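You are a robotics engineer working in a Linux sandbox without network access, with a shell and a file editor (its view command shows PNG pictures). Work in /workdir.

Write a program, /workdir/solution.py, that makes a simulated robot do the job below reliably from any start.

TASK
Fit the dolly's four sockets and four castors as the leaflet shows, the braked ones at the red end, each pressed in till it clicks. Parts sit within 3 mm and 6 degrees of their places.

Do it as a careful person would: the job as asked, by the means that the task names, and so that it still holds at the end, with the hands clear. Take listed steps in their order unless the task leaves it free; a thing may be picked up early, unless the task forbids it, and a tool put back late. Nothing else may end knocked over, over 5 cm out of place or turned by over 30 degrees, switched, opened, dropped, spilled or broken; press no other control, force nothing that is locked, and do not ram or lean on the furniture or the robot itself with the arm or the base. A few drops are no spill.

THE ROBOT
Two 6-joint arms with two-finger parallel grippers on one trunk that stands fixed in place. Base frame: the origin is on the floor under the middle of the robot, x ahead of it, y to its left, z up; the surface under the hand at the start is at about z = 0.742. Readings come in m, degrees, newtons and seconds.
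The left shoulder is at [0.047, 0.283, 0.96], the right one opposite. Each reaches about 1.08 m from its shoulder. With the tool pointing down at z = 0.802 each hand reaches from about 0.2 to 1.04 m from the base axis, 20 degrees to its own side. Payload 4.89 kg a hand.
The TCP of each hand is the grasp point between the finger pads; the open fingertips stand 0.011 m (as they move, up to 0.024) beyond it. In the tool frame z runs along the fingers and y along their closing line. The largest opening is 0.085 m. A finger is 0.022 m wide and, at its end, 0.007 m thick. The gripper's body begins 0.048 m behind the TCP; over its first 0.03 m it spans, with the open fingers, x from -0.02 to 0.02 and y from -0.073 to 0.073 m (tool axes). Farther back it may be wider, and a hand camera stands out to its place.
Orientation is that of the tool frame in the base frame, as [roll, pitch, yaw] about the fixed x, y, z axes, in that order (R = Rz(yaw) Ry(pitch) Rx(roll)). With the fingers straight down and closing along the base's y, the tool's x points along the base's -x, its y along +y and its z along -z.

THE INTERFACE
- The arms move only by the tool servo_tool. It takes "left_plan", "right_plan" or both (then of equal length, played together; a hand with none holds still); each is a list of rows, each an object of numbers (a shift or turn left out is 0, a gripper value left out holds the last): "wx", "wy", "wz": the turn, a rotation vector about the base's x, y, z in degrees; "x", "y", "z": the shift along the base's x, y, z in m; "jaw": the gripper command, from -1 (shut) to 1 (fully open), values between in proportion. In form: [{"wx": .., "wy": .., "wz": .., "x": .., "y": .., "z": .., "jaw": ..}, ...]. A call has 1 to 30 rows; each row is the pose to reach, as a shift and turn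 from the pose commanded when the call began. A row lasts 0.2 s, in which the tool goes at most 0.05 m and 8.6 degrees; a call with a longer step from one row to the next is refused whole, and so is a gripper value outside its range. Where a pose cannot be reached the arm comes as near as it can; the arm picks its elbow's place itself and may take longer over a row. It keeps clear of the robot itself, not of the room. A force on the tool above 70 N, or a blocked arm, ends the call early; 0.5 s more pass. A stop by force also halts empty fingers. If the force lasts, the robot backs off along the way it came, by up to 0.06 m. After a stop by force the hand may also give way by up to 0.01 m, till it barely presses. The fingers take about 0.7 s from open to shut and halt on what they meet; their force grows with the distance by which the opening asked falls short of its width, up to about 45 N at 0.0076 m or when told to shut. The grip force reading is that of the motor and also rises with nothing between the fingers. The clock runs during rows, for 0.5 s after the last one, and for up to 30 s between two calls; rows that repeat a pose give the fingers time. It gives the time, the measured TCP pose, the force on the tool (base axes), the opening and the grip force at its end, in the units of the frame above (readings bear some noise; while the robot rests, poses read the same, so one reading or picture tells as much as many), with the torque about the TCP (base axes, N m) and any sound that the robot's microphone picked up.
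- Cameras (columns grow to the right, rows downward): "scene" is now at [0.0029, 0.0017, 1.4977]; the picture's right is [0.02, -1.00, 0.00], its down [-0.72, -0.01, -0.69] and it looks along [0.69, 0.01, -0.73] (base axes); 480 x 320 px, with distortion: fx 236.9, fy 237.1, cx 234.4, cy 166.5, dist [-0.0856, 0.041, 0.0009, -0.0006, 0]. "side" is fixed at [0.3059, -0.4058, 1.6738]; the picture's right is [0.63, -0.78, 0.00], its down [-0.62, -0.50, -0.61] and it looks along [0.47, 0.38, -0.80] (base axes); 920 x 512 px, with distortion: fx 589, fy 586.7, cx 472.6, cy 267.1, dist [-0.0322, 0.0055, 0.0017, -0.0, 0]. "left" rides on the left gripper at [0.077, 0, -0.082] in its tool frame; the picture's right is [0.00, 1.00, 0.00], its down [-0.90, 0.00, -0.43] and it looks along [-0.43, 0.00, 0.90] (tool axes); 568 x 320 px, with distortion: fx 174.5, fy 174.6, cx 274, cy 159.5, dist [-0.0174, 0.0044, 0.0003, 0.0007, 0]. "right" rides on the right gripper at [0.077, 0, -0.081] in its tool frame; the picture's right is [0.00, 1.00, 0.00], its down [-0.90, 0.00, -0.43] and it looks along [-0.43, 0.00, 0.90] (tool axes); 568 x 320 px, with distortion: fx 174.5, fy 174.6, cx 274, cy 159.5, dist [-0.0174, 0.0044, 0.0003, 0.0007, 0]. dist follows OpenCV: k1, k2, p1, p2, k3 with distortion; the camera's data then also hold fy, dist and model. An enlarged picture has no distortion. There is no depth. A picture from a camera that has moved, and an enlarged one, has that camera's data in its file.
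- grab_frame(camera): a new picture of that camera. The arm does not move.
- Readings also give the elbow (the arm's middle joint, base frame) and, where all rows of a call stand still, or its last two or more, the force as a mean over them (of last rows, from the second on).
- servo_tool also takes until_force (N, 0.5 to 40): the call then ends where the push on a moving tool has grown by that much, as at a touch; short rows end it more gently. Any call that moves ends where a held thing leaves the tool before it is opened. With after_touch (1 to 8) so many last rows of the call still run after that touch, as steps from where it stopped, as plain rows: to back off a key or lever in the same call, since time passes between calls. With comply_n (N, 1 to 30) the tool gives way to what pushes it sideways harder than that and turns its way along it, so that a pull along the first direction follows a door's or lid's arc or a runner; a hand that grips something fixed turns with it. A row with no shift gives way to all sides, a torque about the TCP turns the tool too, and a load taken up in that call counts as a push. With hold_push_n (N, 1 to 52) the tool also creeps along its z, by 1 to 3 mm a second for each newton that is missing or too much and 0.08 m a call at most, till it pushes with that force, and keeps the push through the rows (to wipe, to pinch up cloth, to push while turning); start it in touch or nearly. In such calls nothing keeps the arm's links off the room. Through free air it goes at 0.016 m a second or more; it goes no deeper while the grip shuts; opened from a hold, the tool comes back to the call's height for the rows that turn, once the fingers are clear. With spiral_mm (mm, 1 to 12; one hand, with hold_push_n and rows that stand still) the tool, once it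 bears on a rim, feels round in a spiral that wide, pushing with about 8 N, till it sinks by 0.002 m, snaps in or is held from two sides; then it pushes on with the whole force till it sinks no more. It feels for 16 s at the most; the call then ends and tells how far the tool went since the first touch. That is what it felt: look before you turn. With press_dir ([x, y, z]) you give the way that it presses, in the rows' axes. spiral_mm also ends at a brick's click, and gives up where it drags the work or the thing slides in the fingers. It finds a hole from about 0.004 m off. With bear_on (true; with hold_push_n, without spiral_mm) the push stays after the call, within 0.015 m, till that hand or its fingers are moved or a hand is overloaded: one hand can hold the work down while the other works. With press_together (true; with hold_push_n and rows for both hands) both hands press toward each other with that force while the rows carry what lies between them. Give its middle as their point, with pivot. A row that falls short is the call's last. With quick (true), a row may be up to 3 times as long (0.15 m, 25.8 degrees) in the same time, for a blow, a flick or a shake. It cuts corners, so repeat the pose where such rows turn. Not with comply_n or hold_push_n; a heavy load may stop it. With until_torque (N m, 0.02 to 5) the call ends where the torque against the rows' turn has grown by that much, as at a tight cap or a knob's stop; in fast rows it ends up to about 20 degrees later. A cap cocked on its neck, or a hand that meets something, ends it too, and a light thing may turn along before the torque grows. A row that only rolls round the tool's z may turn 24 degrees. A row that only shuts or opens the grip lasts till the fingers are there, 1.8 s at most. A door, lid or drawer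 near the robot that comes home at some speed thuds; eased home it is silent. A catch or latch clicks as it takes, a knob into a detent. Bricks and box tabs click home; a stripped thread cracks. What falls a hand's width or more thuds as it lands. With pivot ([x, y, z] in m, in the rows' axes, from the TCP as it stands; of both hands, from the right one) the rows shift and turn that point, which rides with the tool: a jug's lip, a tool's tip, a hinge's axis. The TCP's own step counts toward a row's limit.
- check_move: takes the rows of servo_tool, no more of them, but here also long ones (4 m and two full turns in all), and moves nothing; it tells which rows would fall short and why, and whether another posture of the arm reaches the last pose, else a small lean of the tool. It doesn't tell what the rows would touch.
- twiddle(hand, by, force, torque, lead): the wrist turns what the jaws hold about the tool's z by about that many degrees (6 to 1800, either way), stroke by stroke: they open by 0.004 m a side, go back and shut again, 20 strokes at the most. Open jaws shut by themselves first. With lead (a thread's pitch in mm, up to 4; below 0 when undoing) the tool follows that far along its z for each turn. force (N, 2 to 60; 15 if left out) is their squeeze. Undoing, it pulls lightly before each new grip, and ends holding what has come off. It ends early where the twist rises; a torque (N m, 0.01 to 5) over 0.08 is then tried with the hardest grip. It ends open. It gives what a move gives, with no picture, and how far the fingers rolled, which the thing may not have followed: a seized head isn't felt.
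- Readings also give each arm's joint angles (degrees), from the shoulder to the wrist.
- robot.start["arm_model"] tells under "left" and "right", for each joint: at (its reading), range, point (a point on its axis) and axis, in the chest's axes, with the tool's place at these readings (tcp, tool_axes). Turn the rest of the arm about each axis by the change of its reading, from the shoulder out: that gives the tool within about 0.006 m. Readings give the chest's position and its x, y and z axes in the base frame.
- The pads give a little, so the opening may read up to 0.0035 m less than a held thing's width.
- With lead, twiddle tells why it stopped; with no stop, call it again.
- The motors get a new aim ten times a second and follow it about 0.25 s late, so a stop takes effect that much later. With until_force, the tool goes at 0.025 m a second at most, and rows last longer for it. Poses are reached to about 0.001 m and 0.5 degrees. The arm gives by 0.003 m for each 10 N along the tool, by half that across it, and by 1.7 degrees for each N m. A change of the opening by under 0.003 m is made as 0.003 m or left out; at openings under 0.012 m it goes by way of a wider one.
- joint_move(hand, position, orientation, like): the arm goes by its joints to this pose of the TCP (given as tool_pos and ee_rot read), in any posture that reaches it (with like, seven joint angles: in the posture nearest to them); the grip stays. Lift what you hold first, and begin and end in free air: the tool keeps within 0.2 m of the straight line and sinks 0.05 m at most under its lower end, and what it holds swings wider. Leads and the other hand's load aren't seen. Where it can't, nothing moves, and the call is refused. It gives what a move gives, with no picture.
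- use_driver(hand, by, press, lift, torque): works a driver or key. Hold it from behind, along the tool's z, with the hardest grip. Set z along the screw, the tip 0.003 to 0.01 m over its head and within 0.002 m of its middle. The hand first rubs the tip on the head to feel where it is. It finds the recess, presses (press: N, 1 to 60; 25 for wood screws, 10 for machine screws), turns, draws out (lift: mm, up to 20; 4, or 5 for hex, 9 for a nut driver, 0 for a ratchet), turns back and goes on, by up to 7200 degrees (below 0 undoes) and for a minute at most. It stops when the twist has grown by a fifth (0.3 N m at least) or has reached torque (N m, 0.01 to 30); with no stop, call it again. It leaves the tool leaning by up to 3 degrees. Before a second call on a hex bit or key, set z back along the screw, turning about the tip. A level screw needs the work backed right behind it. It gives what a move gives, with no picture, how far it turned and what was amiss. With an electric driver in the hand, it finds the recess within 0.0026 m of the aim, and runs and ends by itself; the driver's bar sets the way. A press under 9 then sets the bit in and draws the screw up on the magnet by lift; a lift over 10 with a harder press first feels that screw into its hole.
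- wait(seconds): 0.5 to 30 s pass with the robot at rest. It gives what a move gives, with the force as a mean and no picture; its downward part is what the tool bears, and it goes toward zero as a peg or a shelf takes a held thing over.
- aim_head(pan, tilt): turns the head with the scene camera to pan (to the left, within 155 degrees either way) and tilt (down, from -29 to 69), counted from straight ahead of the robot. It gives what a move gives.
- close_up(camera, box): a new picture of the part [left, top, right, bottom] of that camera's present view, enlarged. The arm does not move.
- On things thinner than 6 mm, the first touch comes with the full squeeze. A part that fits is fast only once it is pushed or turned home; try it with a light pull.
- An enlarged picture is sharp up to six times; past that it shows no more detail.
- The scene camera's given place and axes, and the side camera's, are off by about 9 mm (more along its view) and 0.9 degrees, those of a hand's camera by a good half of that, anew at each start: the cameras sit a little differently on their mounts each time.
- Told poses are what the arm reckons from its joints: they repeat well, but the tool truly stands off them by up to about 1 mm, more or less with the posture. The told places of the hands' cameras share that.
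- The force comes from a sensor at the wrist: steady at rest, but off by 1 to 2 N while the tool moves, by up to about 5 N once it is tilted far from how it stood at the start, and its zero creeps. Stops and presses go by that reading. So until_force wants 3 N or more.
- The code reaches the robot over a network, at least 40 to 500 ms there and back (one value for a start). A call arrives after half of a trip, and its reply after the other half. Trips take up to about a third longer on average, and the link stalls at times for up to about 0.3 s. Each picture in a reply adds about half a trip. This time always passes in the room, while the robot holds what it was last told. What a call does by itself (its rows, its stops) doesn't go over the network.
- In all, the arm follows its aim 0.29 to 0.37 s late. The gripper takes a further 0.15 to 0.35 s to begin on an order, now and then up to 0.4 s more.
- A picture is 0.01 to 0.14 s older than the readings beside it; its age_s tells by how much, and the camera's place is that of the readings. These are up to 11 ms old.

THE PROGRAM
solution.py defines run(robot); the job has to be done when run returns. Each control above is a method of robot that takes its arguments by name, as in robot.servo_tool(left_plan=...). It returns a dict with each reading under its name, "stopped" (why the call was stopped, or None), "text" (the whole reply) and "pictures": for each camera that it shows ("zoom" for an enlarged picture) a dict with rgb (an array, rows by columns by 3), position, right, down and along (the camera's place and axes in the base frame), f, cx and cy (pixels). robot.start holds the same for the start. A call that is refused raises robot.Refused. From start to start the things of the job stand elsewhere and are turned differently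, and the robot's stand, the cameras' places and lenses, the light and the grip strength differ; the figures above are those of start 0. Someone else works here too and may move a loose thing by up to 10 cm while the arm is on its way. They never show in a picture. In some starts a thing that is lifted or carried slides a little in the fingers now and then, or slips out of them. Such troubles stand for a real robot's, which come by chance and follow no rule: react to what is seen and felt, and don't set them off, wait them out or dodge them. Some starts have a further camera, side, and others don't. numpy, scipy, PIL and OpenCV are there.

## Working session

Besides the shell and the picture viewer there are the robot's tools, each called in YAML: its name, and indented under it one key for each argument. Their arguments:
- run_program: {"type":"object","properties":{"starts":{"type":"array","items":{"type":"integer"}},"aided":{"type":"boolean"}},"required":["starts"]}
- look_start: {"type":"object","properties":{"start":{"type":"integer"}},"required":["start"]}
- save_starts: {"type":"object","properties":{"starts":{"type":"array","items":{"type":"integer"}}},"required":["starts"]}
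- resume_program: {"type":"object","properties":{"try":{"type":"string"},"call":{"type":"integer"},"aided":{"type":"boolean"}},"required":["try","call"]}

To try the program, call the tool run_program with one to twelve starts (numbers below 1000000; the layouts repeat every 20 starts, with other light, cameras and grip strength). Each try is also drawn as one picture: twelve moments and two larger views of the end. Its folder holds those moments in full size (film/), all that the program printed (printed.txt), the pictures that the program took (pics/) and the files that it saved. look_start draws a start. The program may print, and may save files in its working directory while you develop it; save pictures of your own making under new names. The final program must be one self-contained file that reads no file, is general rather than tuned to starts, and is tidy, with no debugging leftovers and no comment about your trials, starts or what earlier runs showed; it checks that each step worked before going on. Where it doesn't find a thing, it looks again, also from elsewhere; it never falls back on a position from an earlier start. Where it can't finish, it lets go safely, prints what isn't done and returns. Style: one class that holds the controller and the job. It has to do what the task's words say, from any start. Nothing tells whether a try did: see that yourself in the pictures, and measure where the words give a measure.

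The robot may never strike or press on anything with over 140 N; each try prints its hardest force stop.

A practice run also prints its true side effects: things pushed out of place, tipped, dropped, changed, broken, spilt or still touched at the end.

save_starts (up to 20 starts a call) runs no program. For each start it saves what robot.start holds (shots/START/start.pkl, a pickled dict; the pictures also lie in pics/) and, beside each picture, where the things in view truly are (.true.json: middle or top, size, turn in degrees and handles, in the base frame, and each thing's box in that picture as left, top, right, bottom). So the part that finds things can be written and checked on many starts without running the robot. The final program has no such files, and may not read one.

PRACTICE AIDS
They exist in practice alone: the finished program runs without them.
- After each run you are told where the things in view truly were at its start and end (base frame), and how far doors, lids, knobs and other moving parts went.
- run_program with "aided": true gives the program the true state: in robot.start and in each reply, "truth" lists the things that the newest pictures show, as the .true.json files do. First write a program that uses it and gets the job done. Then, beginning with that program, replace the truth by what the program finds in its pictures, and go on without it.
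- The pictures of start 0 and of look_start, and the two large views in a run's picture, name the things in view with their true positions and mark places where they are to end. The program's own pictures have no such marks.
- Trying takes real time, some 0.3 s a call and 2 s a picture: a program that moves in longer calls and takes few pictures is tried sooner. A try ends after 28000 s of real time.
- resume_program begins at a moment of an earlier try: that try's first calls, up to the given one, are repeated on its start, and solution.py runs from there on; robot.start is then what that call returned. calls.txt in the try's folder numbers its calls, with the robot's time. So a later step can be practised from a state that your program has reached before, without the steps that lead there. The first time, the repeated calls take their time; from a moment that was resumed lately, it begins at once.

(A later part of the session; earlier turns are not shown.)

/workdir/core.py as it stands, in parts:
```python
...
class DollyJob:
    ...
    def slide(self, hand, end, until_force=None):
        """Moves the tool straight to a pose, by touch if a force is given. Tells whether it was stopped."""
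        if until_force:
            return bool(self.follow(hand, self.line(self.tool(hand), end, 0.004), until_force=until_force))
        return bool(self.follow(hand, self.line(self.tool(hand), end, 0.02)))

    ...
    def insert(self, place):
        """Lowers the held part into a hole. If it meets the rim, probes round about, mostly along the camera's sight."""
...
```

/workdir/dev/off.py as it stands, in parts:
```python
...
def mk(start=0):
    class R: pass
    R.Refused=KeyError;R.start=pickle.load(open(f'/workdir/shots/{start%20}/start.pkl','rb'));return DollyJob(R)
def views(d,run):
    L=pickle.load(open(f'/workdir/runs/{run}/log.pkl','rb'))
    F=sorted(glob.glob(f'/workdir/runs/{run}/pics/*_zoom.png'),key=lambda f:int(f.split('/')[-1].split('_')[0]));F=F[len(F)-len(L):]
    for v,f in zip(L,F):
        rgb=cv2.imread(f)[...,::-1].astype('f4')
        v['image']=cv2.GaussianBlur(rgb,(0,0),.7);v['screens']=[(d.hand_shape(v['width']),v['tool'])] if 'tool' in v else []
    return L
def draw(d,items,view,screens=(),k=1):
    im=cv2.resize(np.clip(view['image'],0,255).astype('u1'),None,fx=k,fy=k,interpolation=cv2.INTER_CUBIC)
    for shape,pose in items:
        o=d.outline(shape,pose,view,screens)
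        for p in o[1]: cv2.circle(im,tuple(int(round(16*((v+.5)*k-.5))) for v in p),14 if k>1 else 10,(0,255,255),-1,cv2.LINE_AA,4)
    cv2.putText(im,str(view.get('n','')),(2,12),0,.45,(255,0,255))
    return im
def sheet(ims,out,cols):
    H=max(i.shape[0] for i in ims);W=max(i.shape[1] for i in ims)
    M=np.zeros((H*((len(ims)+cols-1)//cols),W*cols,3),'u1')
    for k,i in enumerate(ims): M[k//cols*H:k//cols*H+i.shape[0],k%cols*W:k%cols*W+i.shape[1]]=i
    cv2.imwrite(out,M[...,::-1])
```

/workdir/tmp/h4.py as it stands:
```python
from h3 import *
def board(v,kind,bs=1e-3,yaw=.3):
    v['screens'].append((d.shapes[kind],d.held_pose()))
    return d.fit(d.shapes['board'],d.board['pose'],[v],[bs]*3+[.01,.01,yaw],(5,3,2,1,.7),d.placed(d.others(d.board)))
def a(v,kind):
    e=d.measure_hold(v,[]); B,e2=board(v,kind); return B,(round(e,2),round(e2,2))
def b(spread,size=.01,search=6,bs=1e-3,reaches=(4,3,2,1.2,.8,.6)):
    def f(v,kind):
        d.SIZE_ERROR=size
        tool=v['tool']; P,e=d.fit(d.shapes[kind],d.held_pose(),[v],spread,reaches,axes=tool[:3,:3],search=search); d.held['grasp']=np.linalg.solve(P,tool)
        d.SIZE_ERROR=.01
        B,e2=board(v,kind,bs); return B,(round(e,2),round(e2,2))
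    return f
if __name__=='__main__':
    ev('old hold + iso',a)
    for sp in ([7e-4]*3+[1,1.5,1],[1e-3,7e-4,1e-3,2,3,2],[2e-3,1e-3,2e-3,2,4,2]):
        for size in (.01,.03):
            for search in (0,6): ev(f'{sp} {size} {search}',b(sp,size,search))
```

run_program:
  starts: [512,516,517,518,509,503,500,501,504,510,519,514]
  aided: true

```text
start 512: the program ran to its end; ended at 855 s after 359 calls; force stops 0; side effects: none; picture: runs/022_start512/film.png
truly, at the start (base frame, m): dolly board middle [0.596, 0.03, 0.763], turned -170.0 degrees; castor socket middle [0.545, 0.334, 0.758], turned 45.0 degrees; castor socket middle [0.754, 0.307, 0.758], turned -90.0 degrees; castor socket middle [0.58, 0.27, 0.758], turned -88.0 degrees; castor socket middle [0.66, 0.257, 0.773], turned 120.0 degrees; braked castor middle [0.471, -0.192, 0.762], turned -155.0 degrees; braked castor middle [0.701, -0.265, 0.757], turned 148.0 degrees; plain castor middle [0.849, -0.213, 0.757], turned -136.0 degrees; plain castor middle [0.528, -0.35, 0.789], turned -80.0 degrees; socket holder middle [0.67, 0.285, 0.756], turned -90.0 degrees; castor holder middle [0.569, -0.284, 0.754], turned -80.0 degrees
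truly, at the end (base frame, m): dolly board middle [0.596, 0.029, 0.763], turned -170.0 degrees; castor socket middle [0.488, -0.077, 0.776], turned -6.0 degrees; castor socket middle [0.704, 0.135, 0.776], turned -11.0 degrees; castor socket middle [0.734, -0.032, 0.776], turned 54.0 degrees; castor socket middle [0.458, 0.091, 0.776], turned 137.0 degrees; braked castor middle [0.714, -0.036, 0.815], turned -170.0 degrees; braked castor middle [0.684, 0.131, 0.815], turned -170.0 degrees; plain castor middle [0.475, -0.079, 0.815], turned -170.0 degrees; plain castor middle [0.445, 0.088, 0.815], turned -170.0 degrees
Setback: the part has slipped out of the fingers.
Setback: the part has slipped out of the fingers.

start 516: the program ran to its end; ended at 781 s after 325 calls; force stops 0; side effects: none; picture: runs/022_start516/film.png
truly, at the start (base frame, m): dolly board middle [0.804, -0.056, 0.763], turned 21.0 degrees; castor socket middle [0.694, 0.284, 0.758], turned -111.0 degrees; castor socket middle [0.841, 0.402, 0.758], turned 32.0 degrees; castor socket middle [0.771, 0.12, 0.753], turned 141.0 degrees; castor socket middle [0.869, 0.212, 0.773], turned -26.0 degrees; braked castor middle [0.841, -0.344, 0.789], turned -104.0 degrees; braked castor middle [0.907, -0.513, 0.756], turned 86.0 degrees; plain castor middle [0.944, -0.362, 0.789], turned -104.0 degrees; plain castor middle [0.625, -0.328, 0.757], turned -131.0 degrees; castor holder middle [0.886, -0.38, 0.754], turned -104.0 degrees; socket holder middle [0.825, 0.264, 0.756], turned -105.0 degrees
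truly, at the end (base frame, m): dolly board middle [0.804, -0.056, 0.763], turned 21.0 degrees; castor socket middle [0.657, -0.022, 0.776], turned 126.0 degrees; castor socket middle [0.89, 0.068, 0.776], turned 21.0 degrees; castor socket middle [0.951, -0.09, 0.776], turned -40.0 degrees; castor socket middle [0.718, -0.181, 0.776], turned 112.0 degrees; braked castor middle [0.737, -0.174, 0.815], turned 20.0 degrees; braked castor middle [0.675, -0.015, 0.815], turned 21.0 degrees; plain castor middle [0.902, 0.073, 0.815], turned 21.0 degrees; plain castor middle [0.963, -0.085, 0.815], turned 21.0 degrees

start 517: the program ran to its end; ended at 669 s after 283 calls; force stops 0; side effects: none; picture: runs/022_start517/film.png
truly, at the start (base frame, m): dolly board middle [0.643, 0.056, 0.763], turned 97.0 degrees; castor socket middle [0.708, 0.297, 0.754], turned 123.0 degrees; castor socket middle [0.72, 0.463, 0.758], turned -72.0 degrees; castor socket middle [0.592, 0.33, 0.758], turned 23.0 degrees; castor socket middle [0.832, 0.309, 0.773], turned -97.0 degrees; braked castor middle [0.62, -0.211, 0.789], turned -92.0 degrees; braked castor middle [0.774, -0.444, 0.756], turned 112.0 degrees; plain castor middle [0.909, -0.285, 0.757], turned -40.0 degrees; plain castor middle [0.686, -0.462, 0.757], turned -103.0 degrees; castor holder middle [0.671, -0.236, 0.754], turned -92.0 degrees
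truly, at the end (base frame, m): dolly board middle [0.643, 0.057, 0.763], turned 97.0 degrees; castor socket middle [0.544, 0.171, 0.776], turned 112.0 degrees; castor socket middle [0.573, -0.077, 0.776], turned -127.0 degrees; castor socket middle [0.713, 0.191, 0.776], turned -20.0 degrees; castor socket middle [0.742, -0.057, 0.776], turned -133.0 degrees; braked castor middle [0.74, -0.038, 0.815], turned 97.0 degrees; braked castor middle [0.571, -0.058, 0.815], turned 96.0 degrees; plain castor middle [0.711, 0.204, 0.815], turned 97.0 degrees; plain castor middle [0.542, 0.184, 0.815], turned 97.0 degrees

start 518: the program ran to its end; ended at 1640 s after 778 calls; force stops 0; side effects: none; picture: runs/022_start518/film.png
truly, at the start (base frame, m): dolly board middle [0.687, -0.058, 0.763], turned -92.0 degrees; castor socket middle [0.56, 0.218, 0.758], turned -92.0 degrees; castor socket middle [0.797, 0.268, 0.773], turned 90.0 degrees; castor socket middle [0.668, 0.208, 0.758], turned -7.0 degrees; castor socket middle [0.738, 0.193, 0.773], turned -147.0 degrees; braked castor middle [0.549, -0.285, 0.788], turned -150.0 degrees; braked castor middle [0.802, -0.516, 0.756], turned -60.0 degrees; plain castor middle [0.619, -0.367, 0.789], turned -117.0 degrees; plain castor middle [0.435, -0.354, 0.757], turned -53.0 degrees; castor holder middle [0.558, -0.372, 0.754], turned -117.0 degrees; socket holder middle [0.729, 0.271, 0.756], turned -118.0 degrees
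truly, at the end (base frame, m): dolly board middle [0.689, -0.057, 0.763], turned -92.0 degrees; castor socket middle [0.778, 0.065, 0.776], turned 163.0 degrees; castor socket middle [0.769, -0.185, 0.776], turned 71.0 degrees; castor socket middle [0.599, -0.179, 0.776], turned 79.0 degrees; castor socket middle [0.608, 0.071, 0.776], turned -31.0 degrees; braked castor middle [0.608, 0.051, 0.815], turned -92.0 degrees; braked castor middle [0.777, 0.045, 0.815], turned -92.0 degrees; plain castor middle [0.769, -0.198, 0.815], turned -92.0 degrees; plain castor middle [0.599, -0.192, 0.815], turned -92.0 degrees; castor holder middle [0.559, -0.372, 0.754], turned -117.0 degrees
Setback: the part has slipped out of the fingers.
Setback: the part has slipped out of the fingers.
Setback: the part does not go into its hole.
Setback: the part does not go into its hole.
Setback: the fingers met something on the way to a part.
Setback: the fingers met something on the way to a part.
Setback: the part does not go into its hole.

start 509: the program ran to its end; ended at 737 s after 317 calls; force stops 0; side effects: none; picture: runs/022_start509/film.png
truly, at the start (base frame, m): dolly board middle [0.641, 0.038, 0.763], turned 14.0 degrees; castor socket middle [0.676, 0.329, 0.773], turned -93.0 degrees; castor socket middle [0.74, 0.395, 0.758], turned 23.0 degrees; castor socket middle [0.621, 0.254, 0.758], turned -20.0 degrees; castor socket middle [0.812, 0.254, 0.753], turned 99.0 degrees; braked castor middle [0.606, -0.24, 0.789], turned -123.0 degrees; braked castor middle [0.847, -0.475, 0.756], turned -42.0 degrees; plain castor middle [0.845, -0.329, 0.757], turned -26.0 degrees; plain castor middle [0.532, -0.349, 0.757], turned 35.0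 degrees; castor holder middle [0.637, -0.288, 0.754], turned -123.0 degrees; socket holder middle [0.724, 0.29, 0.756], turned -93.0 degrees
truly, at the end (base frame, m): dolly board middle [0.641, 0.038, 0.763], turned 14.0 degrees; castor socket middle [0.499, 0.09, 0.776], turned 88.0 degrees; castor socket middle [0.783, -0.014, 0.776], turned 139.0 degrees; castor socket middle [0.54, -0.075, 0.776], turned -53.0 degrees; castor socket middle [0.742, 0.151, 0.776], turned 59.0 degrees; braked castor middle [0.56, -0.07, 0.815], turned 15.0 degrees; braked castor middle [0.519, 0.095, 0.815], turned 14.0 degrees; plain castor middle [0.795, -0.011, 0.815], turned 14.0 degrees; plain castor middle [0.754, 0.154, 0.815], turned 14.0 degrees

start 503: the program ran to its end; ended at 987 s after 405 calls; force stops 0; side effects: none; picture: runs/022_start503/film.png
truly, at the start (base frame, m): dolly board middle [0.674, 0.043, 0.763], turned 14.0 degrees; castor socket middle [0.564, 0.435, 0.758], turned 42.0 degrees; castor socket middle [0.787, 0.368, 0.773], turned 52.0 degrees; castor socket middle [0.686, 0.307, 0.773], turned -140.0 degrees; castor socket middle [0.767, 0.296, 0.773], turned -83.0 degrees; braked castor middle [0.693, -0.158, 0.757], turned -154.0 degrees; braked castor middle [0.77, -0.398, 0.756], turned 101.0 degrees; plain castor middle [0.892, -0.241, 0.757], turned 155.0 degrees; plain castor middle [0.655, -0.259, 0.757], turned -22.0 degrees; socket holder middle [0.729, 0.326, 0.756], turned -83.0 degrees; castor holder middle [0.774, -0.275, 0.754], turned -91.0 degrees
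truly, at the end (base frame, m): dolly board middle [0.674, 0.042, 0.763], turned 14.0 degrees; castor socket middle [0.816, -0.011, 0.776], turned 41.0 degrees; castor socket middle [0.573, -0.071, 0.776], turned 22.0 degrees; castor socket middle [0.775, 0.154, 0.776], turned -2.0 degrees; castor socket middle [0.532, 0.094, 0.776], turned 89.0 degrees; braked castor middle [0.592, -0.066, 0.815], turned 14.0 degrees; braked castor middle [0.552, 0.099, 0.815], turned 13.0 degrees; plain castor middle [0.788, 0.157, 0.815], turned 14.0 degrees; plain castor middle [0.828, -0.008, 0.815], turned 14.0 degrees
Setback: the fingers met something on the way to a part.

start 500: the program ran to its end; ended at 854 s after 342 calls; force stops 0; side effects: none; picture: runs/022_start500/film.png
truly, at the start (base frame, m): dolly board middle [0.782, 0.033, 0.763], turned -96.0 degrees; castor socket middle [0.757, 0.428, 0.758], turned -34.0 degrees; castor socket middle [0.818, 0.44, 0.758], turned 110.0 degrees; castor socket middle [0.756, 0.25, 0.758], turned 127.0 degrees; castor socket middle [0.888, 0.279, 0.758], turned -102.0 degrees; braked castor middle [0.741, -0.232, 0.789], turned -88.0 degrees; braked castor middle [0.903, -0.429, 0.756], turned 72.0 degrees; plain castor middle [0.844, -0.221, 0.789], turned -88.0 degrees; plain castor middle [0.583, -0.219, 0.757], turned 15.0 degrees; socket holder middle [0.725, 0.329, 0.756], turned -86.0 degrees; castor holder middle [0.794, -0.254, 0.754], turned -88.0 degrees
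truly, at the end (base frame, m): dolly board middle [0.782, 0.034, 0.763], turned -96.0 degrees; castor socket middle [0.71, 0.167, 0.776], turned -141.0 degrees; castor socket middle [0.853, -0.099, 0.776], turned -152.0 degrees; castor socket middle [0.879, 0.15, 0.776], turned 15.0 degrees; castor socket middle [0.684, -0.081, 0.776], turned -20.0 degrees; braked castor middle [0.708, 0.147, 0.815], turned -96.0 degrees; braked castor middle [0.877, 0.13, 0.815], turned -96.0 degrees; plain castor middle [0.683, -0.094, 0.815], turned -96.0 degrees; plain castor middle [0.852, -0.112, 0.815], turned -96.0 degrees
Setback: the part has slipped out of the fingers.

start 501: the program ran to its end; ended at 659 s after 286 calls; force stops 0; side effects: none; picture: runs/022_start501/film.png
truly, at the start (base frame, m): dolly board middle [0.714, 0.087, 0.763], turned 169.0 degrees; castor socket middle [0.672, 0.496, 0.758], turned -103.0 degrees; castor socket middle [0.86, 0.459, 0.758], turned 5.0 degrees; castor socket middle [0.659, 0.434, 0.758], turned 144.0 degrees; castor socket middle [0.794, 0.314, 0.773], turned -150.0 degrees; braked castor middle [0.69, -0.155, 0.789], turned -107.0 degrees; braked castor middle [0.953, -0.288, 0.756], turned 77.0 degrees; plain castor middle [0.792, -0.177, 0.789], turned -107.0 degrees; plain castor middle [0.572, -0.35, 0.757], turned -162.0 degrees; castor holder middle [0.733, -0.193, 0.754], turned -107.0 degrees; socket holder middle [0.793, 0.377, 0.756], turned -85.0 degrees
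truly, at the end (base frame, m): dolly board middle [0.714, 0.088, 0.763], turned 169.0 degrees; castor socket middle [0.575, 0.027, 0.776], turned -161.0 degrees; castor socket middle [0.606, 0.194, 0.776], turned -26.0 degrees; castor socket middle [0.852, 0.148, 0.776], turned 60.0 degrees; castor socket middle [0.821, -0.019, 0.776], turned 132.0 degrees; braked castor middle [0.833, 0.152, 0.815], turned 169.0 degrees; braked castor middle [0.801, -0.015, 0.815], turned 169.0 degrees; plain castor middle [0.594, 0.196, 0.815], turned 170.0 degrees; plain castor middle [0.562, 0.029, 0.815], turned 169.0 degrees

start 504: the program ran to its end; ended at 1071 s after 410 calls; force stops 0; side effects: none; picture: runs/022_start504/film.png
truly, at the start (base frame, m): dolly board middle [0.837, -0.012, 0.763], turned -177.0 degrees; castor socket middle [0.691, 0.313, 0.758], turned -156.0 degrees; castor socket middle [0.923, 0.257, 0.773], turned -104.0 degrees; castor socket middle [0.682, 0.196, 0.758], turned 168.0 degrees; castor socket middle [0.874, 0.186, 0.773], turned -73.0 degrees; braked castor middle [0.724, -0.225, 0.756], turned 172.0 degrees; braked castor middle [0.758, -0.455, 0.756], turned -80.0 degrees; plain castor middle [0.902, -0.162, 0.758], turned -66.0 degrees; plain castor middle [0.586, -0.255, 0.757], turned 121.0 degrees; socket holder middle [0.882, 0.232, 0.756], turned -104.0 degrees; castor holder middle [0.862, -0.28, 0.754], turned -81.0 degrees
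truly, at the end (base frame, m): dolly board middle [0.837, -0.012, 0.763], turned -177.0 degrees; castor socket middle [0.957, 0.08, 0.776], turned -104.0 degrees; castor socket middle [0.708, 0.066, 0.776], turned 168.0 degrees; castor socket middle [0.717, -0.104, 0.776], turned 77.0 degrees; castor socket middle [0.967, -0.09, 0.776], turned -71.0 degrees; braked castor middle [0.947, -0.091, 0.815], turned -177.0 degrees; braked castor middle [0.937, 0.079, 0.815], turned -177.0 degrees; plain castor middle [0.695, 0.065, 0.815], turned -176.0 degrees; plain castor middle [0.704, -0.104, 0.815], turned -177.0 degrees
Setback: a plain part is no longer where it was.
Setback: the part has slipped out of the fingers.

start 510: the program ran to its end; ended at 651 s after 286 calls; force stops 0; side effects: none; picture: runs/022_start510/film.png
truly, at the start (base frame, m): dolly board middle [0.665, -0.039, 0.763], turned 20.0 degrees; castor socket middle [0.649, 0.343, 0.758], turned -77.0 degrees; castor socket middle [0.725, 0.332, 0.758], turned -108.0 degrees; castor socket middle [0.593, 0.224, 0.758], turned -173.0 degrees; castor socket middle [0.776, 0.154, 0.754], turned 91.0 degrees; braked castor middle [0.778, -0.289, 0.756], turned -45.0 degrees; braked castor middle [0.761, -0.476, 0.789], turned -110.0 degrees; plain castor middle [0.833, -0.337, 0.777], turned -104.0 degrees; plain castor middle [0.498, -0.317, 0.757], turned 137.0 degrees; castor holder middle [0.735, -0.397, 0.754], turned -110.0 degrees; socket holder middle [0.67, 0.235, 0.756], turned -90.0 degrees
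truly, at the end (base frame, m): dolly board middle [0.664, -0.039, 0.763], turned 21.0 degrees; castor socket middle [0.577, -0.163, 0.776], turned 94.0 degrees; castor socket middle [0.811, -0.075, 0.776], turned 93.0 degrees; castor socket middle [0.517, -0.004, 0.776], turned 150.0 degrees; castor socket middle [0.751, 0.084, 0.776], turned 111.0 degrees; braked castor middle [0.536, 0.003, 0.815], turned 20.0 degrees; braked castor middle [0.596, -0.156, 0.815], turned 21.0 degrees; plain castor middle [0.823, -0.07, 0.815], turned 21.0 degrees; plain castor middle [0.763, 0.089, 0.815], turned 20.0 degrees

start 519: the program ran to its end; ended at 908 s after 390 calls; force stops 0; side effects: none; picture: runs/022_start519/film.png
truly, at the start (base frame, m): dolly board middle [0.748, 0.093, 0.763], turned -21.0 degrees; castor socket middle [0.722, 0.492, 0.758], turned -48.0 degrees; castor socket middle [0.906, 0.451, 0.773], turned -85.0 degrees; castor socket middle [0.685, 0.314, 0.758], turned -62.0 degrees; castor socket middle [0.847, 0.372, 0.773], turned -174.0 degrees; braked castor middle [0.744, -0.131, 0.767], turned 50.0 degrees; braked castor middle [0.836, -0.375, 0.756], turned -5.0 degrees; plain castor middle [1.018, -0.21, 0.757], turned 134.0 degrees; plain castor middle [0.625, -0.289, 0.757], turned 36.0 degrees; socket holder middle [0.896, 0.384, 0.756], turned -74.0 degrees; castor holder middle [0.857, -0.205, 0.754], turned -92.0 degrees
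truly, at the end (base frame, m): dolly board middle [0.749, 0.093, 0.763], turned -21.0 degrees; castor socket middle [0.835, -0.032, 0.776], turned -25.0 degrees; castor socket middle [0.896, 0.127, 0.776], turned 163.0 degrees; castor socket middle [0.663, 0.217, 0.776], turned -36.0 degrees; castor socket middle [0.602, 0.059, 0.776], turned 135.0 degrees; braked castor middle [0.682, 0.21, 0.815], turned -21.0 degrees; braked castor middle [0.62, 0.051, 0.815], turned -21.0 degrees; plain castor middle [0.908, 0.122, 0.815], turned -21.0 degrees; plain castor middle [0.847, -0.037, 0.815], turned -21.0 degrees
Setback: the left hand did not arrive (stopped in row 9 (left hand): the held thing left the tool; the commanded pose is now the measured one).

start 514: the program ran to its end; ended at 697 s after 280 calls; force stops 0; side effects: none; picture: runs/022_start514/film.png
truly, at the start (base frame, m): dolly board middle [0.775, -0.097, 0.763], turned 4.0 degrees; castor socket middle [0.699, 0.348, 0.758], turned -96.0 degrees; castor socket middle [0.795, 0.337, 0.758], turned 66.0 degrees; castor socket middle [0.711, 0.195, 0.773], turned 53.0 degrees; castor socket middle [0.794, 0.15, 0.773], turned -7.0 degrees; braked castor middle [0.715, -0.323, 0.789], turned -88.0 degrees; braked castor middle [0.911, -0.424, 0.756], turned -162.0 degrees; plain castor middle [0.944, -0.31, 0.757], turned 4.0 degrees; plain castor middle [0.875, -0.499, 0.757], turned -94.0 degrees; castor holder middle [0.768, -0.345, 0.754], turned -88.0 degrees; socket holder middle [0.76, 0.179, 0.756], turned -125.0 degrees
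truly, at the end (base frame, m): dolly board middle [0.775, -0.097, 0.763], turned 5.0 degrees; castor socket middle [0.906, -0.172, 0.776], turned 163.0 degrees; castor socket middle [0.893, -0.002, 0.776], turned -177.0 degrees; castor socket middle [0.644, -0.022, 0.776], turned -44.0 degrees; castor socket middle [0.657, -0.191, 0.776], turned 167.0 degrees; braked castor middle [0.677, -0.19, 0.815], turned 4.0 degrees; braked castor middle [0.663, -0.02, 0.815], turned 4.0 degrees; plain castor middle [0.906, -0.001, 0.815], turned 5.0 degrees; plain castor middle [0.919, -0.17, 0.815], turned 5.0 degrees
```

```bash
cd /workdir; grep -n "Setback\|MOVE\|SURVEY\|examine" runs/022_start518/notes.txt | cut -c1-190
```

```text
1:   0    0 SURVEY
12:  48  110  examine [0.668 0.208 0.765] socket [0.6688 0.2086 0.7571] tilt 0 yaw -118.3 | err [ 0.8  0.6 -0.9] tilt 0 yaw -7.0
13:  54  128  examine [0.56  0.216 0.765] socket [0.561  0.2185 0.7573] tilt 0 yaw 18.5 | err [ 1.   0.5 -0.7] tilt 0 yaw -92.0
14:  61  147  examine [0.8   0.268 0.774] socket [0.7976 0.2681 0.7724] tilt 0 yaw 116.1 | err [ 0.6  0.1 -0.6] tilt 0 yaw 90.0
15:  68  165  examine [0.74  0.196 0.774] socket [0.7386 0.1939 0.7725] tilt 0 yaw 153.1 | err [ 0.6  0.9 -0.5] tilt 0 yaw -147.0
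16:  76  189  examine [ 0.428 -0.36   0.765] plain [ 0.435  -0.3542  0.7573] tilt 92 yaw -53.5 | err [-0.  -0.2  0.3] tilt 92 yaw -53.0
17:  83  210  examine [ 0.788 -0.52   0.756] braked [ 0.8011 -0.5162  0.7563] tilt 91 yaw -59.5 | err [-0.9 -0.2  0.3] tilt 90 yaw -60.0
18:  90  230  examine [ 0.62  -0.364  0.819] plain [ 0.6187 -0.3663  0.7904] tilt 0 yaw -117.0 | err [-0.3  0.7  1.4] tilt 0 yaw -117.0
19:  97  249  examine [ 0.568 -0.272  0.801] braked [ 0.5494 -0.2846  0.7892] tilt 10 yaw -149.8 | err [0.4 0.4 1.2] tilt 10 yaw -150.0
20:  97  249 MOVE socket [0.7386 0.1939 0.7725] left cost 0.0 w 0.028 op 0.05 tilts 0 0 hole 0 True
33: 123  302 MOVE socket [0.561  0.2185 0.7573] left cost 0.0 w 0.028 op 0.05 tilts 0 0 hole 1 True
44: 146  349 MOVE socket [0.6688 0.2086 0.7571] left cost 0.0 w 0.028 op 0.05 tilts 0 0 hole 2 True
48:Setback: the part has slipped out of the fingers.
49: 153  362 SURVEY
54: 173  411  examine [ 0.66  -0.056  0.765] socket [ 0.657  -0.0515  0.7678] tilt 78 yaw -66.6 | err [ 0.   0.5 -0.2] tilt 78 yaw 9.0
55: 173  411 MOVE socket [0.7976 0.2681 0.7724] left cost 0.3 w 0.028 op 0.05 tilts 15 15 hole 2 True
59:Setback: the part has slipped out of the fingers.
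60: 180  433 SURVEY
65: 202  490  examine [0.868 0.276 0.756] socket [0.8624 0.2728 0.7534] tilt 78 yaw -58.8 | err [ 0.4  0.8 -0.6] tilt 78 yaw 131.0
66: 202  490 MOVE socket [ 0.657  -0.0515  0.7678] left cost 2.2 w 0.028 op 0.05 tilts 18 60 hole 2 True
77: 224  543 MOVE socket [0.8624 0.2728 0.7534] left cost 2.8 w 0.028 op 0.05 tilts 19 60 hole 3 True
90: 252  600 MOVE braked [ 0.5494 -0.2846  0.7892] right cost 0.6 w 0.028 op 0.05 tilts 10 0 hole 0 True
133:Setback: the part does not go into its hole.
135: 341  734 SURVEY
141: 362  788  examine [ 0.404 -0.192  0.756] braked [ 0.3986 -0.1881  0.7565] tilt 91 yaw 99.5 | err [1.6 0.9 0.5] tilt 90 yaw 99.0
142: 362  788 MOVE braked [ 0.3986 -0.1881  0.7565] left cost 7.8 w 0.05 op 0.072 tilts 31 60 hole 0 False
148: 377  830 MOVE braked [0.6214 0.0555 0.8169] left cost -1.0 w 0.028 op 0.05 tilts 0 0 hole 0 True
155: 391  859 MOVE braked [ 0.8011 -0.5162  0.7563] right cost 8.4 w 0.05 op 0.072 tilts 30 61 hole 1 False
162: 408  899 MOVE braked [0.7644 0.0784 0.8169] left cost -1.0 w 0.028 op 0.05 tilts 0 0 hole 1 True
169: 422  930 MOVE plain [ 0.6187 -0.3663  0.7904] right cost 0.5 w 0.028 op 0.05 tilts 0 0 hole 2 True
214:Setback: the part does not go into its hole.
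216: 514 1066 SURVEY
221: 534 1115  examine [ 0.52  -0.192  0.765] plain [ 0.5243 -0.2206  0.757 ] tilt 92 yaw -179.7 | err [0.3 1.4 0. ] tilt 92 yaw -180.0
222: 534 1115 MOVE plain [ 0.5243 -0.2206  0.757 ] left cost 9.9 w 0.05 op 0.072 tilts 48 60 hole 3 False
229: 550 1157 MOVE plain [ 0.7612 -0.1758  0.8169] right cost -1.0 w 0.028 op 0.05 tilts 0 0 hole 3 True
236: 566 1190 MOVE plain [ 0.435  -0.3542  0.7573] right cost 21.7 w 0.01 op 0.015 tilts 21 23 hole None False
239:Setback: the fingers met something on the way to a part.
240: 572 1208 SURVEY
245: 594 1262  examine [ 0.428 -0.38   0.756] plain [ 0.4349 -0.3541  0.757 ] tilt 92 yaw -53.4 | err [-0.1 -0.1 -0. ] tilt 92 yaw -53.0
246: 594 1262 MOVE plain [ 0.4349 -0.3541  0.757 ] right cost 21.7 w 0.01 op 0.015 tilts 22 23 hole None False
249:Setback: the fingers met something on the way to a part.
250: 599 1278 SURVEY
255: 619 1325  examine [ 0.44  -0.352  0.783] plain [ 0.4348 -0.3542  0.7573] tilt 92 yaw -53.4 | err [-0.2 -0.2  0.3] tilt 92 yaw -53.0
256: 619 1325 MOVE plain [ 0.4348 -0.3542  0.7573] right cost 22.7 w 0.01 op 0.015 tilts 21 23 hole None False
261: 638 1371  examine [0.4588 0.0141 0.7582] plain [0.4602 0.014  0.7565] tilt 92 yaw 0.9 | err [ 1.2 -1.  -0.5] tilt 92 yaw 1.0
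262: 638 1371 MOVE plain [0.4602 0.014  0.7565] right cost 7.8 w 0.05 op 0.072 tilts 32 60 hole 2 False
305:Setback: the part does not go into its hole.
307: 728 1517 SURVEY
312: 749 1568  examine [ 0.436 -0.152  0.756] plain [ 0.4512 -0.1617  0.757 ] tilt 92 yaw -140.2 | err [0.2 1.3 0. ] tilt 92 yaw -140.0
313: 749 1568 MOVE plain [ 0.4512 -0.1617  0.757 ] left cost 7.6 w 0.05 op 0.072 tilts 47 45 hole 2 False
319: 763 1607 MOVE plain [ 0.6092 -0.1889  0.8169] right cost -1.0 w 0.028 op 0.05 tilts 0 0 hole 2 True
```

```bash
cd /workdir; sed -n '2,11p;90,135p;169,180p;236,240p;262,272p' runs/022_start518/notes.txt | cut -c1-200
```

```text
  14   25  furn board [ 0.6873 -0.058   0.7638] tilt 0 yaw -91.9 | err [ 0.3 -0.   0.8] tilt 0 yaw -92.0
  14   25  furn leaflet [ 0.9421 -0.045   0.8745] tilt 0 yaw 2.6 | err [ 3.1  1.  -0.5] tilt 0 yaw -88.0
  14   25  furn rack [ 0.5568 -0.3726  0.754 ] tilt 0 yaw 63.5
  14   25  furn pegs [0.7293 0.271  0.756 ] tilt 0 yaw 62.2
  27   59  calib right 0.76 [-0.002  -0.0033  0.0019] board [ 0.6874 -0.0577  0.7637] tilt 0 yaw -92.1 | err [0.4 0.3 0.7] tilt 0 yaw -92.0
  41   85  calib left 0.71 [-0.0038 -0.0027  0.0012] board [ 0.688  -0.0579  0.7637] tilt 0 yaw -92.1 | err [1.  0.1 0.7] tilt 0 yaw -92.0
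  41   85  furn board [ 0.6881 -0.0583  0.7637] tilt 0 yaw -92.2 | err [ 1.1 -0.3  0.7] tilt 0 yaw -92.0
  41   85  furn leaflet [ 0.9424 -0.0463  0.8745] tilt 0 yaw 2.4 | err [ 3.4 -0.3 -0.5] tilt 0 yaw -88.0
  41   85  furn rack [ 0.558  -0.3712  0.754 ] tilt 0 yaw 63.0 | err [-0.   0.8  0. ] tilt 0 yaw -117.0
  41   85  furn pegs [0.7304 0.2697 0.756 ] tilt 0 yaw 62.1 | err [ 1.4 -1.3  0. ] tilt 0 yaw -118.0
 252  600 MOVE braked [ 0.5494 -0.2846  0.7892] right cost 0.6 w 0.028 op 0.05 tilts 10 0 hole 0 True
 254  606   confirm 0.79 [-0.4 -0.1 -0. ] braked [ 0.549  -0.2847  0.7892] tilt 10 yaw -149.7 | err [0.  0.3 1.2] tilt 10 yaw -150.0
 257  612     took [ 0.5568 -0.28    0.8076] F [0 1 1] M [-0.1  0.   0. ] w 0.0279
 260  617   hold [0.65 0.68 0.67 0.66 0.57 0.46] moved 2.7 mm 3.9 deg braked [0.6078 0.0502 0.8681] tilt 4 yaw -91.8 | err [0.8 0.2 4.1] tilt 3 yaw -92.0
 260  617   board 0.66 [-1.  -0.6 -0.2] 0.07
 262  621       follow  7 (right   [0.6068 0.0609 0.8525] F [0 0 1] w 0.0279
 264  623       follow  4 (right   [0.6069 0.0624 0.8527] F [0 0 1] w 0.0279
 266  626       follow  4 (right   [0.6067 0.0595 0.8522] F [0 0 1] w 0.0279
 268  629       follow  4 (right   [0.6052 0.0618 0.8529] F [1 0 0] w 0.0279
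 270  632       follow  5 (right   [0.606  0.0604 0.8525] F [-1  0  1] w 0.0279
 272  634       follow  4 (right   [0.6071 0.0618 0.8526] F [0 0 1] w 0.0279
 274  637       follow  4 (right   [0.6081 0.0603 0.8545] F [0 0 1] w 0.0279
 276  640       follow  4 (right   [0.6072 0.0641 0.8546] F [0 0 2] w 0.0279
 278  643       follow  5 (right   [0.6067 0.0579 0.8539] F [0 0 0] w 0.0279
 281  645   hold [0.62 0.64 0.62 0.65 0.56 0.66] moved 1.1 mm 0.8 deg braked [0.6085 0.0509 0.8683] tilt 1 yaw -92.0 | err [1.5 0.9 7.3] tilt 11 yaw -93.0
 281  645   board 0.76 [-0.6 -0.2 -0.1] 0.05
 283  649       follow  7 (right   [0.6066 0.0602 0.8542] F [0 0 2] w 0.0279
 285  652       follow  4 (right   [0.6066 0.062  0.8545] F [0 0 1] w 0.0279
 287  654       follow  5 (right   [0.6066 0.0592 0.8541] F [0 0 1] w 0.0279
 289  657       follow  4 (right   [0.6055 0.0612 0.8546] F [0 0 1] w 0.0279
 291  660       follow  5 (right   [0.6057 0.0598 0.8542] F [0 0 2] w 0.0279
 293  663       follow  4 (right   [0.6075 0.0613 0.8547] F [0 1 2] w 0.0279
 295  666       follow  4 (right   [0.607  0.0595 0.8542] F [0 0 2] w 0.0279
 297  668       follow  4 (right   [0.6065 0.0632 0.8548] F [0 0 1] w 0.0279
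 299  671       follow  5 (right   [0.6069 0.0572 0.8537] F [0 0 1] w 0.0279
 301  674       follow  4 (right   [0.6055 0.0626 0.8548] F [0 0 1] w 0.0279
 303  677       follow  5 (right   [0.6052 0.0587 0.8542] F [-1  0  1] w 0.0279
 305  680       follow  4 (right   [0.6081 0.0626 0.8547] F [-1  0  2] w 0.0279
 307  682       follow  4 (right   [0.6074 0.0578 0.854 ] F [0 0 1] w 0.0279
 309  685       follow  4 (right   [0.6073 0.0644 0.8546] F [0 0 1] w 0.0279
 311  688       follow  5 (right   [0.6061 0.0566 0.8535] F [0 0 1] w 0.0279
 313  691       follow  4 (right   [0.6056 0.064  0.8546] F [0 1 1] w 0.0279
 315  694       follow  5 (right   [0.605  0.057  0.8537] F [ 0 -1  2] w 0.0279
 317  696       follow  4 (right   [0.6077 0.0642 0.8548] F [0 0 1] w 0.0279
 319  699       follow  5 (right   [0.6078 0.0563 0.8537] F [-1  0  1] w 0.0279
 321  702       follow  4 (right   [0.6047 0.0606 0.8545] F [0 0 1] w 0.0279
 323  705       follow  4 (right   [0.6084 0.0602 0.8544] F [-1  0  1] w 0.0279
 325  708       follow  4 (right   [0.6046 0.0618 0.8547] F [0 0 1] w 0.0279
 327  710       follow  4 (right   [0.6038 0.0587 0.8543] F [0 0 1] w 0.0279
 329  713       follow  4 (right   [0.6094 0.0625 0.8546] F [-1  0  2] w 0.0279
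 331  716       follow  4 (right   [0.6088 0.0583 0.8541] F [0 0 1] w 0.0279
 333  719       follow  4 (right   [0.6051 0.0658 0.8547] F [0 1 1] w 0.0279
 335  722       follow  5 (right   [0.6056 0.0549 0.852 ] F [ 0 -1 -1] w 0.0279
Setback: the part does not go into its hole.
 339  730       follow  4 (right   [ 0.4396 -0.1437  0.8074] F [ 1  0 -6] w 0.0279
 341  734 SURVEY
 422  930 MOVE plain [ 0.6187 -0.3663  0.7904] right cost 0.5 w 0.028 op 0.05 tilts 0 0 hole 2 True
 425  940   confirm 0.73 [ 0.1 -0.3  0.1] plain [ 0.6187 -0.3666  0.7904] tilt 0 yaw -116.9 | err [-0.3  0.4  1.4] tilt 0 yaw -117.0
 428  946     took [ 0.6203 -0.3619  0.8071] F [0 0 1] M [-0.  0.  0.] w 0.0279
 431  950   hold [0.59 0.65 0.6  0.61 0.55 0.49] moved 7.2 mm 2.4 deg plain [ 0.5991 -0.1934  0.8619] tilt 3 yaw -91.6 | err [ 0.1 -1.4  1.9] tilt 5 yaw -92.0
 431  950   board 0.66 [ 0.3  1.4 -0.3] 0.02
 433  951   hold [0.67 0.67 0.67 0.62 0.56 0.47] moved 0.5 mm 0.2 deg plain [ 0.599  -0.1918  0.8685] tilt 0 yaw -92.1 | err [ 0.  -0.8  1.5] tilt 8 yaw -93.0
 433  951   board 0.71 [ 0.3  1.3 -0.3] 0.01
 435  955       follow  7 (right   [ 0.5991 -0.1868  0.8569] F [0 1 1] w 0.0279
 437  958       follow  4 (right   [ 0.5992 -0.1858  0.8573] F [0 0 2] w 0.0279
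 439  961       follow  4 (right   [ 0.5987 -0.1877  0.8569] F [0 1 1] w 0.0279
 441  963       follow  4 (right   [ 0.5985 -0.186   0.857 ] F [1 1 2] w 0.0279
 443  966       follow  4 (right   [ 0.598  -0.1881  0.8567] F [0 1 2] w 0.0279
 566 1190 MOVE plain [ 0.435  -0.3542  0.7573] right cost 21.7 w 0.01 op 0.015 tilts 21 23 hole None False
 569 1201   confirm 0.71 [-0.4 -0.   0.1] plain [ 0.4346 -0.3543  0.7574] tilt 92 yaw -53.3 | err [-0.4 -0.3  0.4] tilt 92 yaw -53.0
 571 1206       follow  13 (right   [ 0.4514 -0.3175  0.7756] F [1 0 2] w 0.0147
Setback: the fingers met something on the way to a part.
 572 1208 SURVEY
 638 1371 MOVE plain [0.4602 0.014  0.7565] right cost 7.8 w 0.05 op 0.072 tilts 32 60 hole 2 False
 641 1386   confirm 0.64 [-0.3  1.4  0.6] plain [0.4598 0.0153 0.757 ] tilt 92 yaw 0.8 | err [0.8 0.3 0. ] tilt 92 yaw 1.0
 644 1393     took [ 0.4648 -0.0078  0.7684] F [0 1 2] M [-0.1 -0.1 -0. ] w 0.05
 647 1400   hold [0.66 0.66 0.32 0.41 0.28 0.4 ] moved 1.4 mm 1.4 deg plain [ 0.597  -0.1908  0.8687] tilt 1 yaw -106.9 | err [ 0.  -0.8  0.7] tilt 4 yaw -107.0
 647 1400   board 0.87 [-0.2  1.   0.2] 0.38
 649 1404       follow  7 (right   [ 0.6054 -0.1987  0.8557] F [-1  2 -1] w 0.0496
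 651 1406       follow  4 (right   [ 0.6066 -0.2001  0.8557] F [-1  1  0] w 0.0496
 653 1409       follow  4 (right   [ 0.6047 -0.1979  0.8556] F [-1  1 -1] w 0.0496
 655 1412       follow  4 (right   [ 0.6067 -0.1982  0.8559] F [-1  2 -1] w 0.0496
 657 1414       follow  4 (right   [ 0.6057 -0.1981  0.8558] F [-1  1  0] w 0.0496
 659 1417       follow  4 (right   [ 0.6055 -0.2     0.8554] F [-1  2  0] w 0.0496
```

```bash
cd /workdir; grep -B6 -A3 "Setback" runs/022_start503/notes.txt | cut -c1-200; for s in 512 516 517 509 503 500 501 504 510 519 514; do echo -n "$s: "; grep -c "slide.*\|follow" runs/022_start$s/notes.txt; done; ls runs/022_start518; ls runs/022_start518/pics | wc -l
```

```text
 215  518     press from [ 0.5816 -0.0682  0.8327] F [1 1 0] M [-0.1  0.1  0. ] w 0.0281
 217  521       press  ['heard: snap'] [ 0.5813 -0.068   0.8312] F [-6  6 28] w 0.0281
 218  523     pressed True [ 0.5812 -0.068   0.8312] F [0 3 1] M [-0.1  0.1 -0. ] w 0.0281
 220  526 MOVE braked [ 0.7702 -0.399   0.757 ] right cost 15.1 w 0.032 op 0.054 tilts 4 0 hole None False
 223  537   confirm 0.71 [ 0.2 -0.2  0.1] braked [ 0.7704 -0.3993  0.757 ] tilt 91 yaw 100.6 | err [ 0.4 -1.3  1. ] tilt 90 yaw 101.0
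 225  542       follow  10 (right   [ 0.7478 -0.4211  0.7886] F [1 0 0] w 0.0543
Setback: the fingers met something on the way to a part.
 226  543 SURVEY
 240  571  furn board [0.6741 0.0411 0.7637] tilt 0 yaw 13.9 | err [ 0.1 -1.9  0.7] tilt 0 yaw 14.0
 240  571  furn leaflet [1.0037 0.0783 0.8745] tilt 0 yaw 3.4
512: 12
516: 10
517: 9
509: 15
503: 25
500: 13
501: 9
504: 18
510: 11
519: 27
514: 9
calls.txt
film
film.png
log.pkl
marks.pkl
notes.txt
pics
printed.txt
solution.py
304
```

```bash
cd /workdir; cat tmp/h5.py; echo ------; cat dev/off.py; ls runs/022_start518/pics | sed -n '1,6p'; ls runs/022_start518/pics | grep -E "^(2[5-8][0-9]|43[0-9]|45[0-9]|64[0-9]|66[0-9]).*png"
```

```text
from h4 import *
def hold(v,kind,turns=(0,-12,12,-24,24),gain=.06,search=12,sp=[0.003,7e-4,0.003,2,6,2]):
    tool=v['tool']; shape=d.shapes[kind]; pose=d.held_pose()
    best,edges=d.fit(shape,pose,[v],[7e-4]*3+[1,1.5,1],axes=tool[:3,:3],search=6); which=None
    pads=tool@d.pose(pos=(0,0,.012))
    for turn in turns:
        start=pads@d.pose(d.about(1,turn))@np.linalg.solve(pads,pose)
        slid,more=d.fit(shape,start,[v],sp,axes=tool[:3,:3],search=search)
        if more-gain>edges: best,edges,which=slid,more-gain,turn
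    d.held['grasp']=np.linalg.solve(best,tool); return edges,which
def f(**k):
    def g(v,kind):
        e,w=hold(v,kind,**k); B,e2=board(v,kind); return B,(round(e,2),w)
    return g
rng=np.random.default_rng(1)
def slid(mm,deg,**k):
    def g(v,kind):
        pads=d.pose(pos=(0,0,.012)); a=rng.uniform(0,6.28); t=rng.uniform(-deg,deg)
        d.held['grasp']=d.held['grasp']@pads@d.pose(d.about(1,t),mm/1000*np.array([np.cos(a),0,np.sin(a)]))@np.linalg.inv(pads)
        e,w=hold(v,kind,**k); B,e2=board(v,kind); return B,(round(float(e),2),w,round(t))
    return g
if __name__=='__main__':
    t=time.time(); ev('plain',f()); print(time.time()-t)
    ev('slid 4 8',slid(4,8)); ev('slid 8 20',slid(8,20),True)
------
import numpy as np, cv2, pickle, glob, sys, time, json
from scipy.spatial.transform import Rotation
sys.path.insert(0,'/workdir')
np.set_printoptions(precision=4,suppress=True,linewidth=170)
from core import DollyJob
def mk(start=0):
    class R: pass
    R.Refused=KeyError;R.start=pickle.load(open(f'/workdir/shots/{start%20}/start.pkl','rb'));return DollyJob(R)
def views(d,run):
    L=pickle.load(open(f'/workdir/runs/{run}/log.pkl','rb'))
    F=sorted(glob.glob(f'/workdir/runs/{run}/pics/*_zoom.png'),key=lambda f:int(f.split('/')[-1].split('_')[0]));F=F[len(F)-len(L):]
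    for v,f in zip(L,F):
        rgb=cv2.imread(f)[...,::-1].astype('f4')
        v['image']=cv2.GaussianBlur(rgb,(0,0),.7);v['screens']=[(d.hand_shape(v['width']),v['tool'])] if 'tool' in v else []
    return L
def draw(d,items,view,screens=(),k=1):
    im=cv2.resize(np.clip(view['image'],0,255).astype('u1'),None,fx=k,fy=k,interpolation=cv2.INTER_CUBIC)
    for shape,pose in items:
        o=d.outline(shape,pose,view,screens)
        for p in o[1]: cv2.circle(im,tuple(int(round(16*((v+.5)*k-.5))) for v in p),14 if k>1 else 10,(0,255,255),-1,cv2.LINE_AA,4)
    cv2.putText(im,str(view.get('n','')),(2,12),0,.45,(255,0,255))
    return im
def sheet(ims,out,cols):
    H=max(i.shape[0] for i in ims);W=max(i.shape[1] for i in ims)
    M=np.zeros((H*((len(ims)+cols-1)//cols),W*cols,3),'u1')
    for k,i in enumerate(ims): M[k//cols*H:k//cols*H+i.shape[0],k%cols*W:k%cols*W+i.shape[1]]=i
    cv2.imwrite(out,M[...,::-1])
000_left.json
000_left.png
000_right.json
000_right.png
000_scene.json
000_scene.png
258_zoom.png
266_zoom.png
273_zoom.png
286_zoom.png
450_zoom.png
459_zoom.png
641_zoom.png
643_zoom.png
646_zoom.png
649_zoom.png
661_zoom.png
664_zoom.png
666_zoom.png
668_zoom.png
```

```bash
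cd /workdir; cat tmp/h2.py; echo ----; cat tmp/h4.py; echo; cat > tmp/k1.py <<'E'
import sys; sys.path.insert(0,'/workdir/dev')
from off import *
d=mk(18); L=views(d,'022_start518')
ims=[]
for v in L:
    if 'hover' in v['tag'] and v['held'] and v['held']['kind']!='socket':
        d.mount[v['camera']]=v['mount']; d.held=v['held']; d.things=v['things']
        P=v['tool']@np.linalg.inv(v['held']['grasp'])
        t=min([t for t in v['truth'] if 'castor' in t['name'] and 'sock' not in t['name'] and 'hold' not in t['name']],key=lambda t:np.linalg.norm(np.array(t['centre'])-P[:3,3]))
        print(v['n'],v['camera'],v['held']['kind'],t)
        if v['n'] in (260,281,431,433,454,647): ims.append(draw(d,[(d.shapes[v['held']['kind']],P)],v))
sheet(ims,'/workdir/tmp/a.png',3)
E
rm -f tmp/a.png; python tmp/k1.py
```

```text
import sys,re,copy; sys.path.insert(0,'/workdir/dev')
from off import *
cases=[]
for s in (0,201,104,110,116,119):
    d=mk(s); L=views(d,'019_start%d'%s)
    notes=open('runs/019_start%d/notes.txt'%s).read().split('\n')
    ev=[(int(l.split()[0]),l) for l in notes if re.match(r' *\d+ ',l)]
    board0=None
    for i,v in enumerate(L):
        if 'furnish' in v['tag'] or 'survey' in v['tag']: board0=None
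        elif board0 is None: board0=v['things'][0]['pose'].copy()
        if v['tag'][:2]!=['hover','insert']: continue
        if L[i-1]['tag'][:1]==['hover']: continue
        nxt=[l for n,l in ev if n>=v['n'] and (' inserted' in l or 'SURVEY' in l or ('  hold' in l and n>v['n']+2))]
        d.mount[v['camera']]=v['mount']; d.things=copy.deepcopy(v['things']); d.board=d.things[0]; d.fitted={}
        d.held=copy.deepcopy(v['held']); d.tool=lambda h,T=v['tool']:T; d.width=lambda h,w=v['width']:w
        kind=d.held['kind']
        hole=np.argmin([np.linalg.norm((d.home(kind,h)-d.held_pose())[:2,3]) for h in range(4)])
        ob=np.linalg.solve(d.board['pose'],d.raised(d.held_pose(),-0.05))
        d.measure_hold(v,[]); g=d.held['grasp']
        T=None
        if nxt and ' inserted' in nxt[0]:
            T=d.board['pose']@ob@g; T[:3,3]=[float(x) for x in re.search(r'\[(.*?)\]',nxt[0]).group(1).split()]
        tr=None
        if kind=='socket':
            P=d.held_pose()[:3,3]
            tr=min((np.array(t['centre']) for t in v['truth'] if 'socket' in t['name'] and 'holder' not in t['name']),key=lambda c:np.linalg.norm(c-P))
            H=[np.array(t['centre']) for w in L[i+1:] for t in w['truth'] if t['name']=='castor socket' and np.linalg.norm(np.array(t['centre'])-d.home(kind,hole)[:3,3])<0.012]
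            tr=(tr,H[0]) if H and abs(tr[2]-P[2])<0.02 else None
        if T is not None or tr: cases.append(dict(s=s,v=v,hole=hole,T=T,tr=tr,board0=board0))
pickle.dump(cases,open('tmp/cases.pkl','wb')); print(len(cases))
----
from h3 import *
def board(v,kind,bs=1e-3,yaw=.3):
    v['screens'].append((d.shapes[kind],d.held_pose()))
    return d.fit(d.shapes['board'],d.board['pose'],[v],[bs]*3+[.01,.01,yaw],(5,3,2,1,.7),d.placed(d.others(d.board)))
def a(v,kind):
    e=d.measure_hold(v,[]); B,e2=board(v,kind); return B,(round(e,2),round(e2,2))
def b(spread,size=.01,search=6,bs=1e-3,reaches=(4,3,2,1.2,.8,.6)):
    def f(v,kind):
        d.SIZE_ERROR=size
        tool=v['tool']; P,e=d.fit(d.shapes[kind],d.held_pose(),[v],spread,reaches,axes=tool[:3,:3],search=search); d.held['grasp']=np.linalg.solve(P,tool)
        d.SIZE_ERROR=.01
        B,e2=board(v,kind,bs); return B,(round(e,2),round(e2,2))
    return f
if __name__=='__main__':
    ev('old hold + iso',a)
    for sp in ([7e-4]*3+[1,1.5,1],[1e-3,7e-4,1e-3,2,3,2],[2e-3,1e-3,2e-3,2,4,2]):
        for size in (.01,.03):
            for search in (0,6): ev(f'{sp} {size} {search}',b(sp,size,search))

260 right braked {'name': 'braked castor', 'centre': [0.607, 0.05, 0.864], 'size': [0.072, 0.032, 0.082], 'yaw': -92.0, 'tilt': 3, 'foot_top_z': [0.82, 0.907]}
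281 right braked {'name': 'braked castor', 'centre': [0.607, 0.05, 0.861], 'size': [0.072, 0.032, 0.082], 'yaw': -93.0, 'tilt': 11, 'foot_top_z': [0.814, 0.909]}
373 left braked {'name': 'braked castor', 'centre': [0.622, 0.056, 0.867], 'size': [0.072, 0.032, 0.082], 'yaw': -47.0, 'tilt': 1, 'foot_top_z': [0.825, 0.909]}
402 right braked {'name': 'braked castor', 'centre': [0.764, 0.079, 0.869], 'size': [0.072, 0.032, 0.082], 'yaw': 133.0, 'tilt': 1, 'foot_top_z': [0.827, 0.91]}
431 right plain {'name': 'plain castor', 'centre': [0.599, -0.192, 0.86], 'size': [0.058, 0.032, 0.082], 'yaw': -92.0, 'tilt': 5, 'foot_top_z': [0.816, 0.903]}
433 right plain {'name': 'plain castor', 'centre': [0.599, -0.191, 0.867], 'size': [0.058, 0.032, 0.082], 'yaw': -93.0, 'tilt': 8, 'foot_top_z': [0.822, 0.911]}
454 right plain {'name': 'plain castor', 'centre': [0.599, -0.192, 0.867], 'size': [0.058, 0.032, 0.082], 'yaw': -93.0, 'tilt': 8, 'foot_top_z': [0.822, 0.912]}
544 left plain {'name': 'plain castor', 'centre': [0.761, -0.176, 0.867], 'size': [0.058, 0.032, 0.082], 'yaw': 133.0, 'tilt': 0, 'foot_top_z': [0.826, 0.908]}
627 right plain {'name': 'plain castor', 'centre': [0.458, 0.015, 0.812], 'size': [0.058, 0.032, 0.082], 'yaw': 0.0, 'tilt': 90, 'foot_top_z': [0.796, 0.828]}
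647 right plain {'name': 'plain castor', 'centre': [0.597, -0.19, 0.868], 'size': [0.058, 0.032, 0.082], 'yaw': -107.0, 'tilt': 4, 'foot_top_z': [0.825, 0.912]}
668 right plain {'name': 'plain castor', 'centre': [0.597, -0.191, 0.868], 'size': [0.058, 0.032, 0.082], 'yaw': -107.0, 'tilt': 5, 'foot_top_z': [0.824, 0.912]}
759 left plain {'name': 'plain castor', 'centre': [0.609, -0.188, 0.867], 'size': [0.058, 0.032, 0.082], 'yaw': -48.0, 'tilt': 0, 'foot_top_z': [0.825, 0.908]}
```

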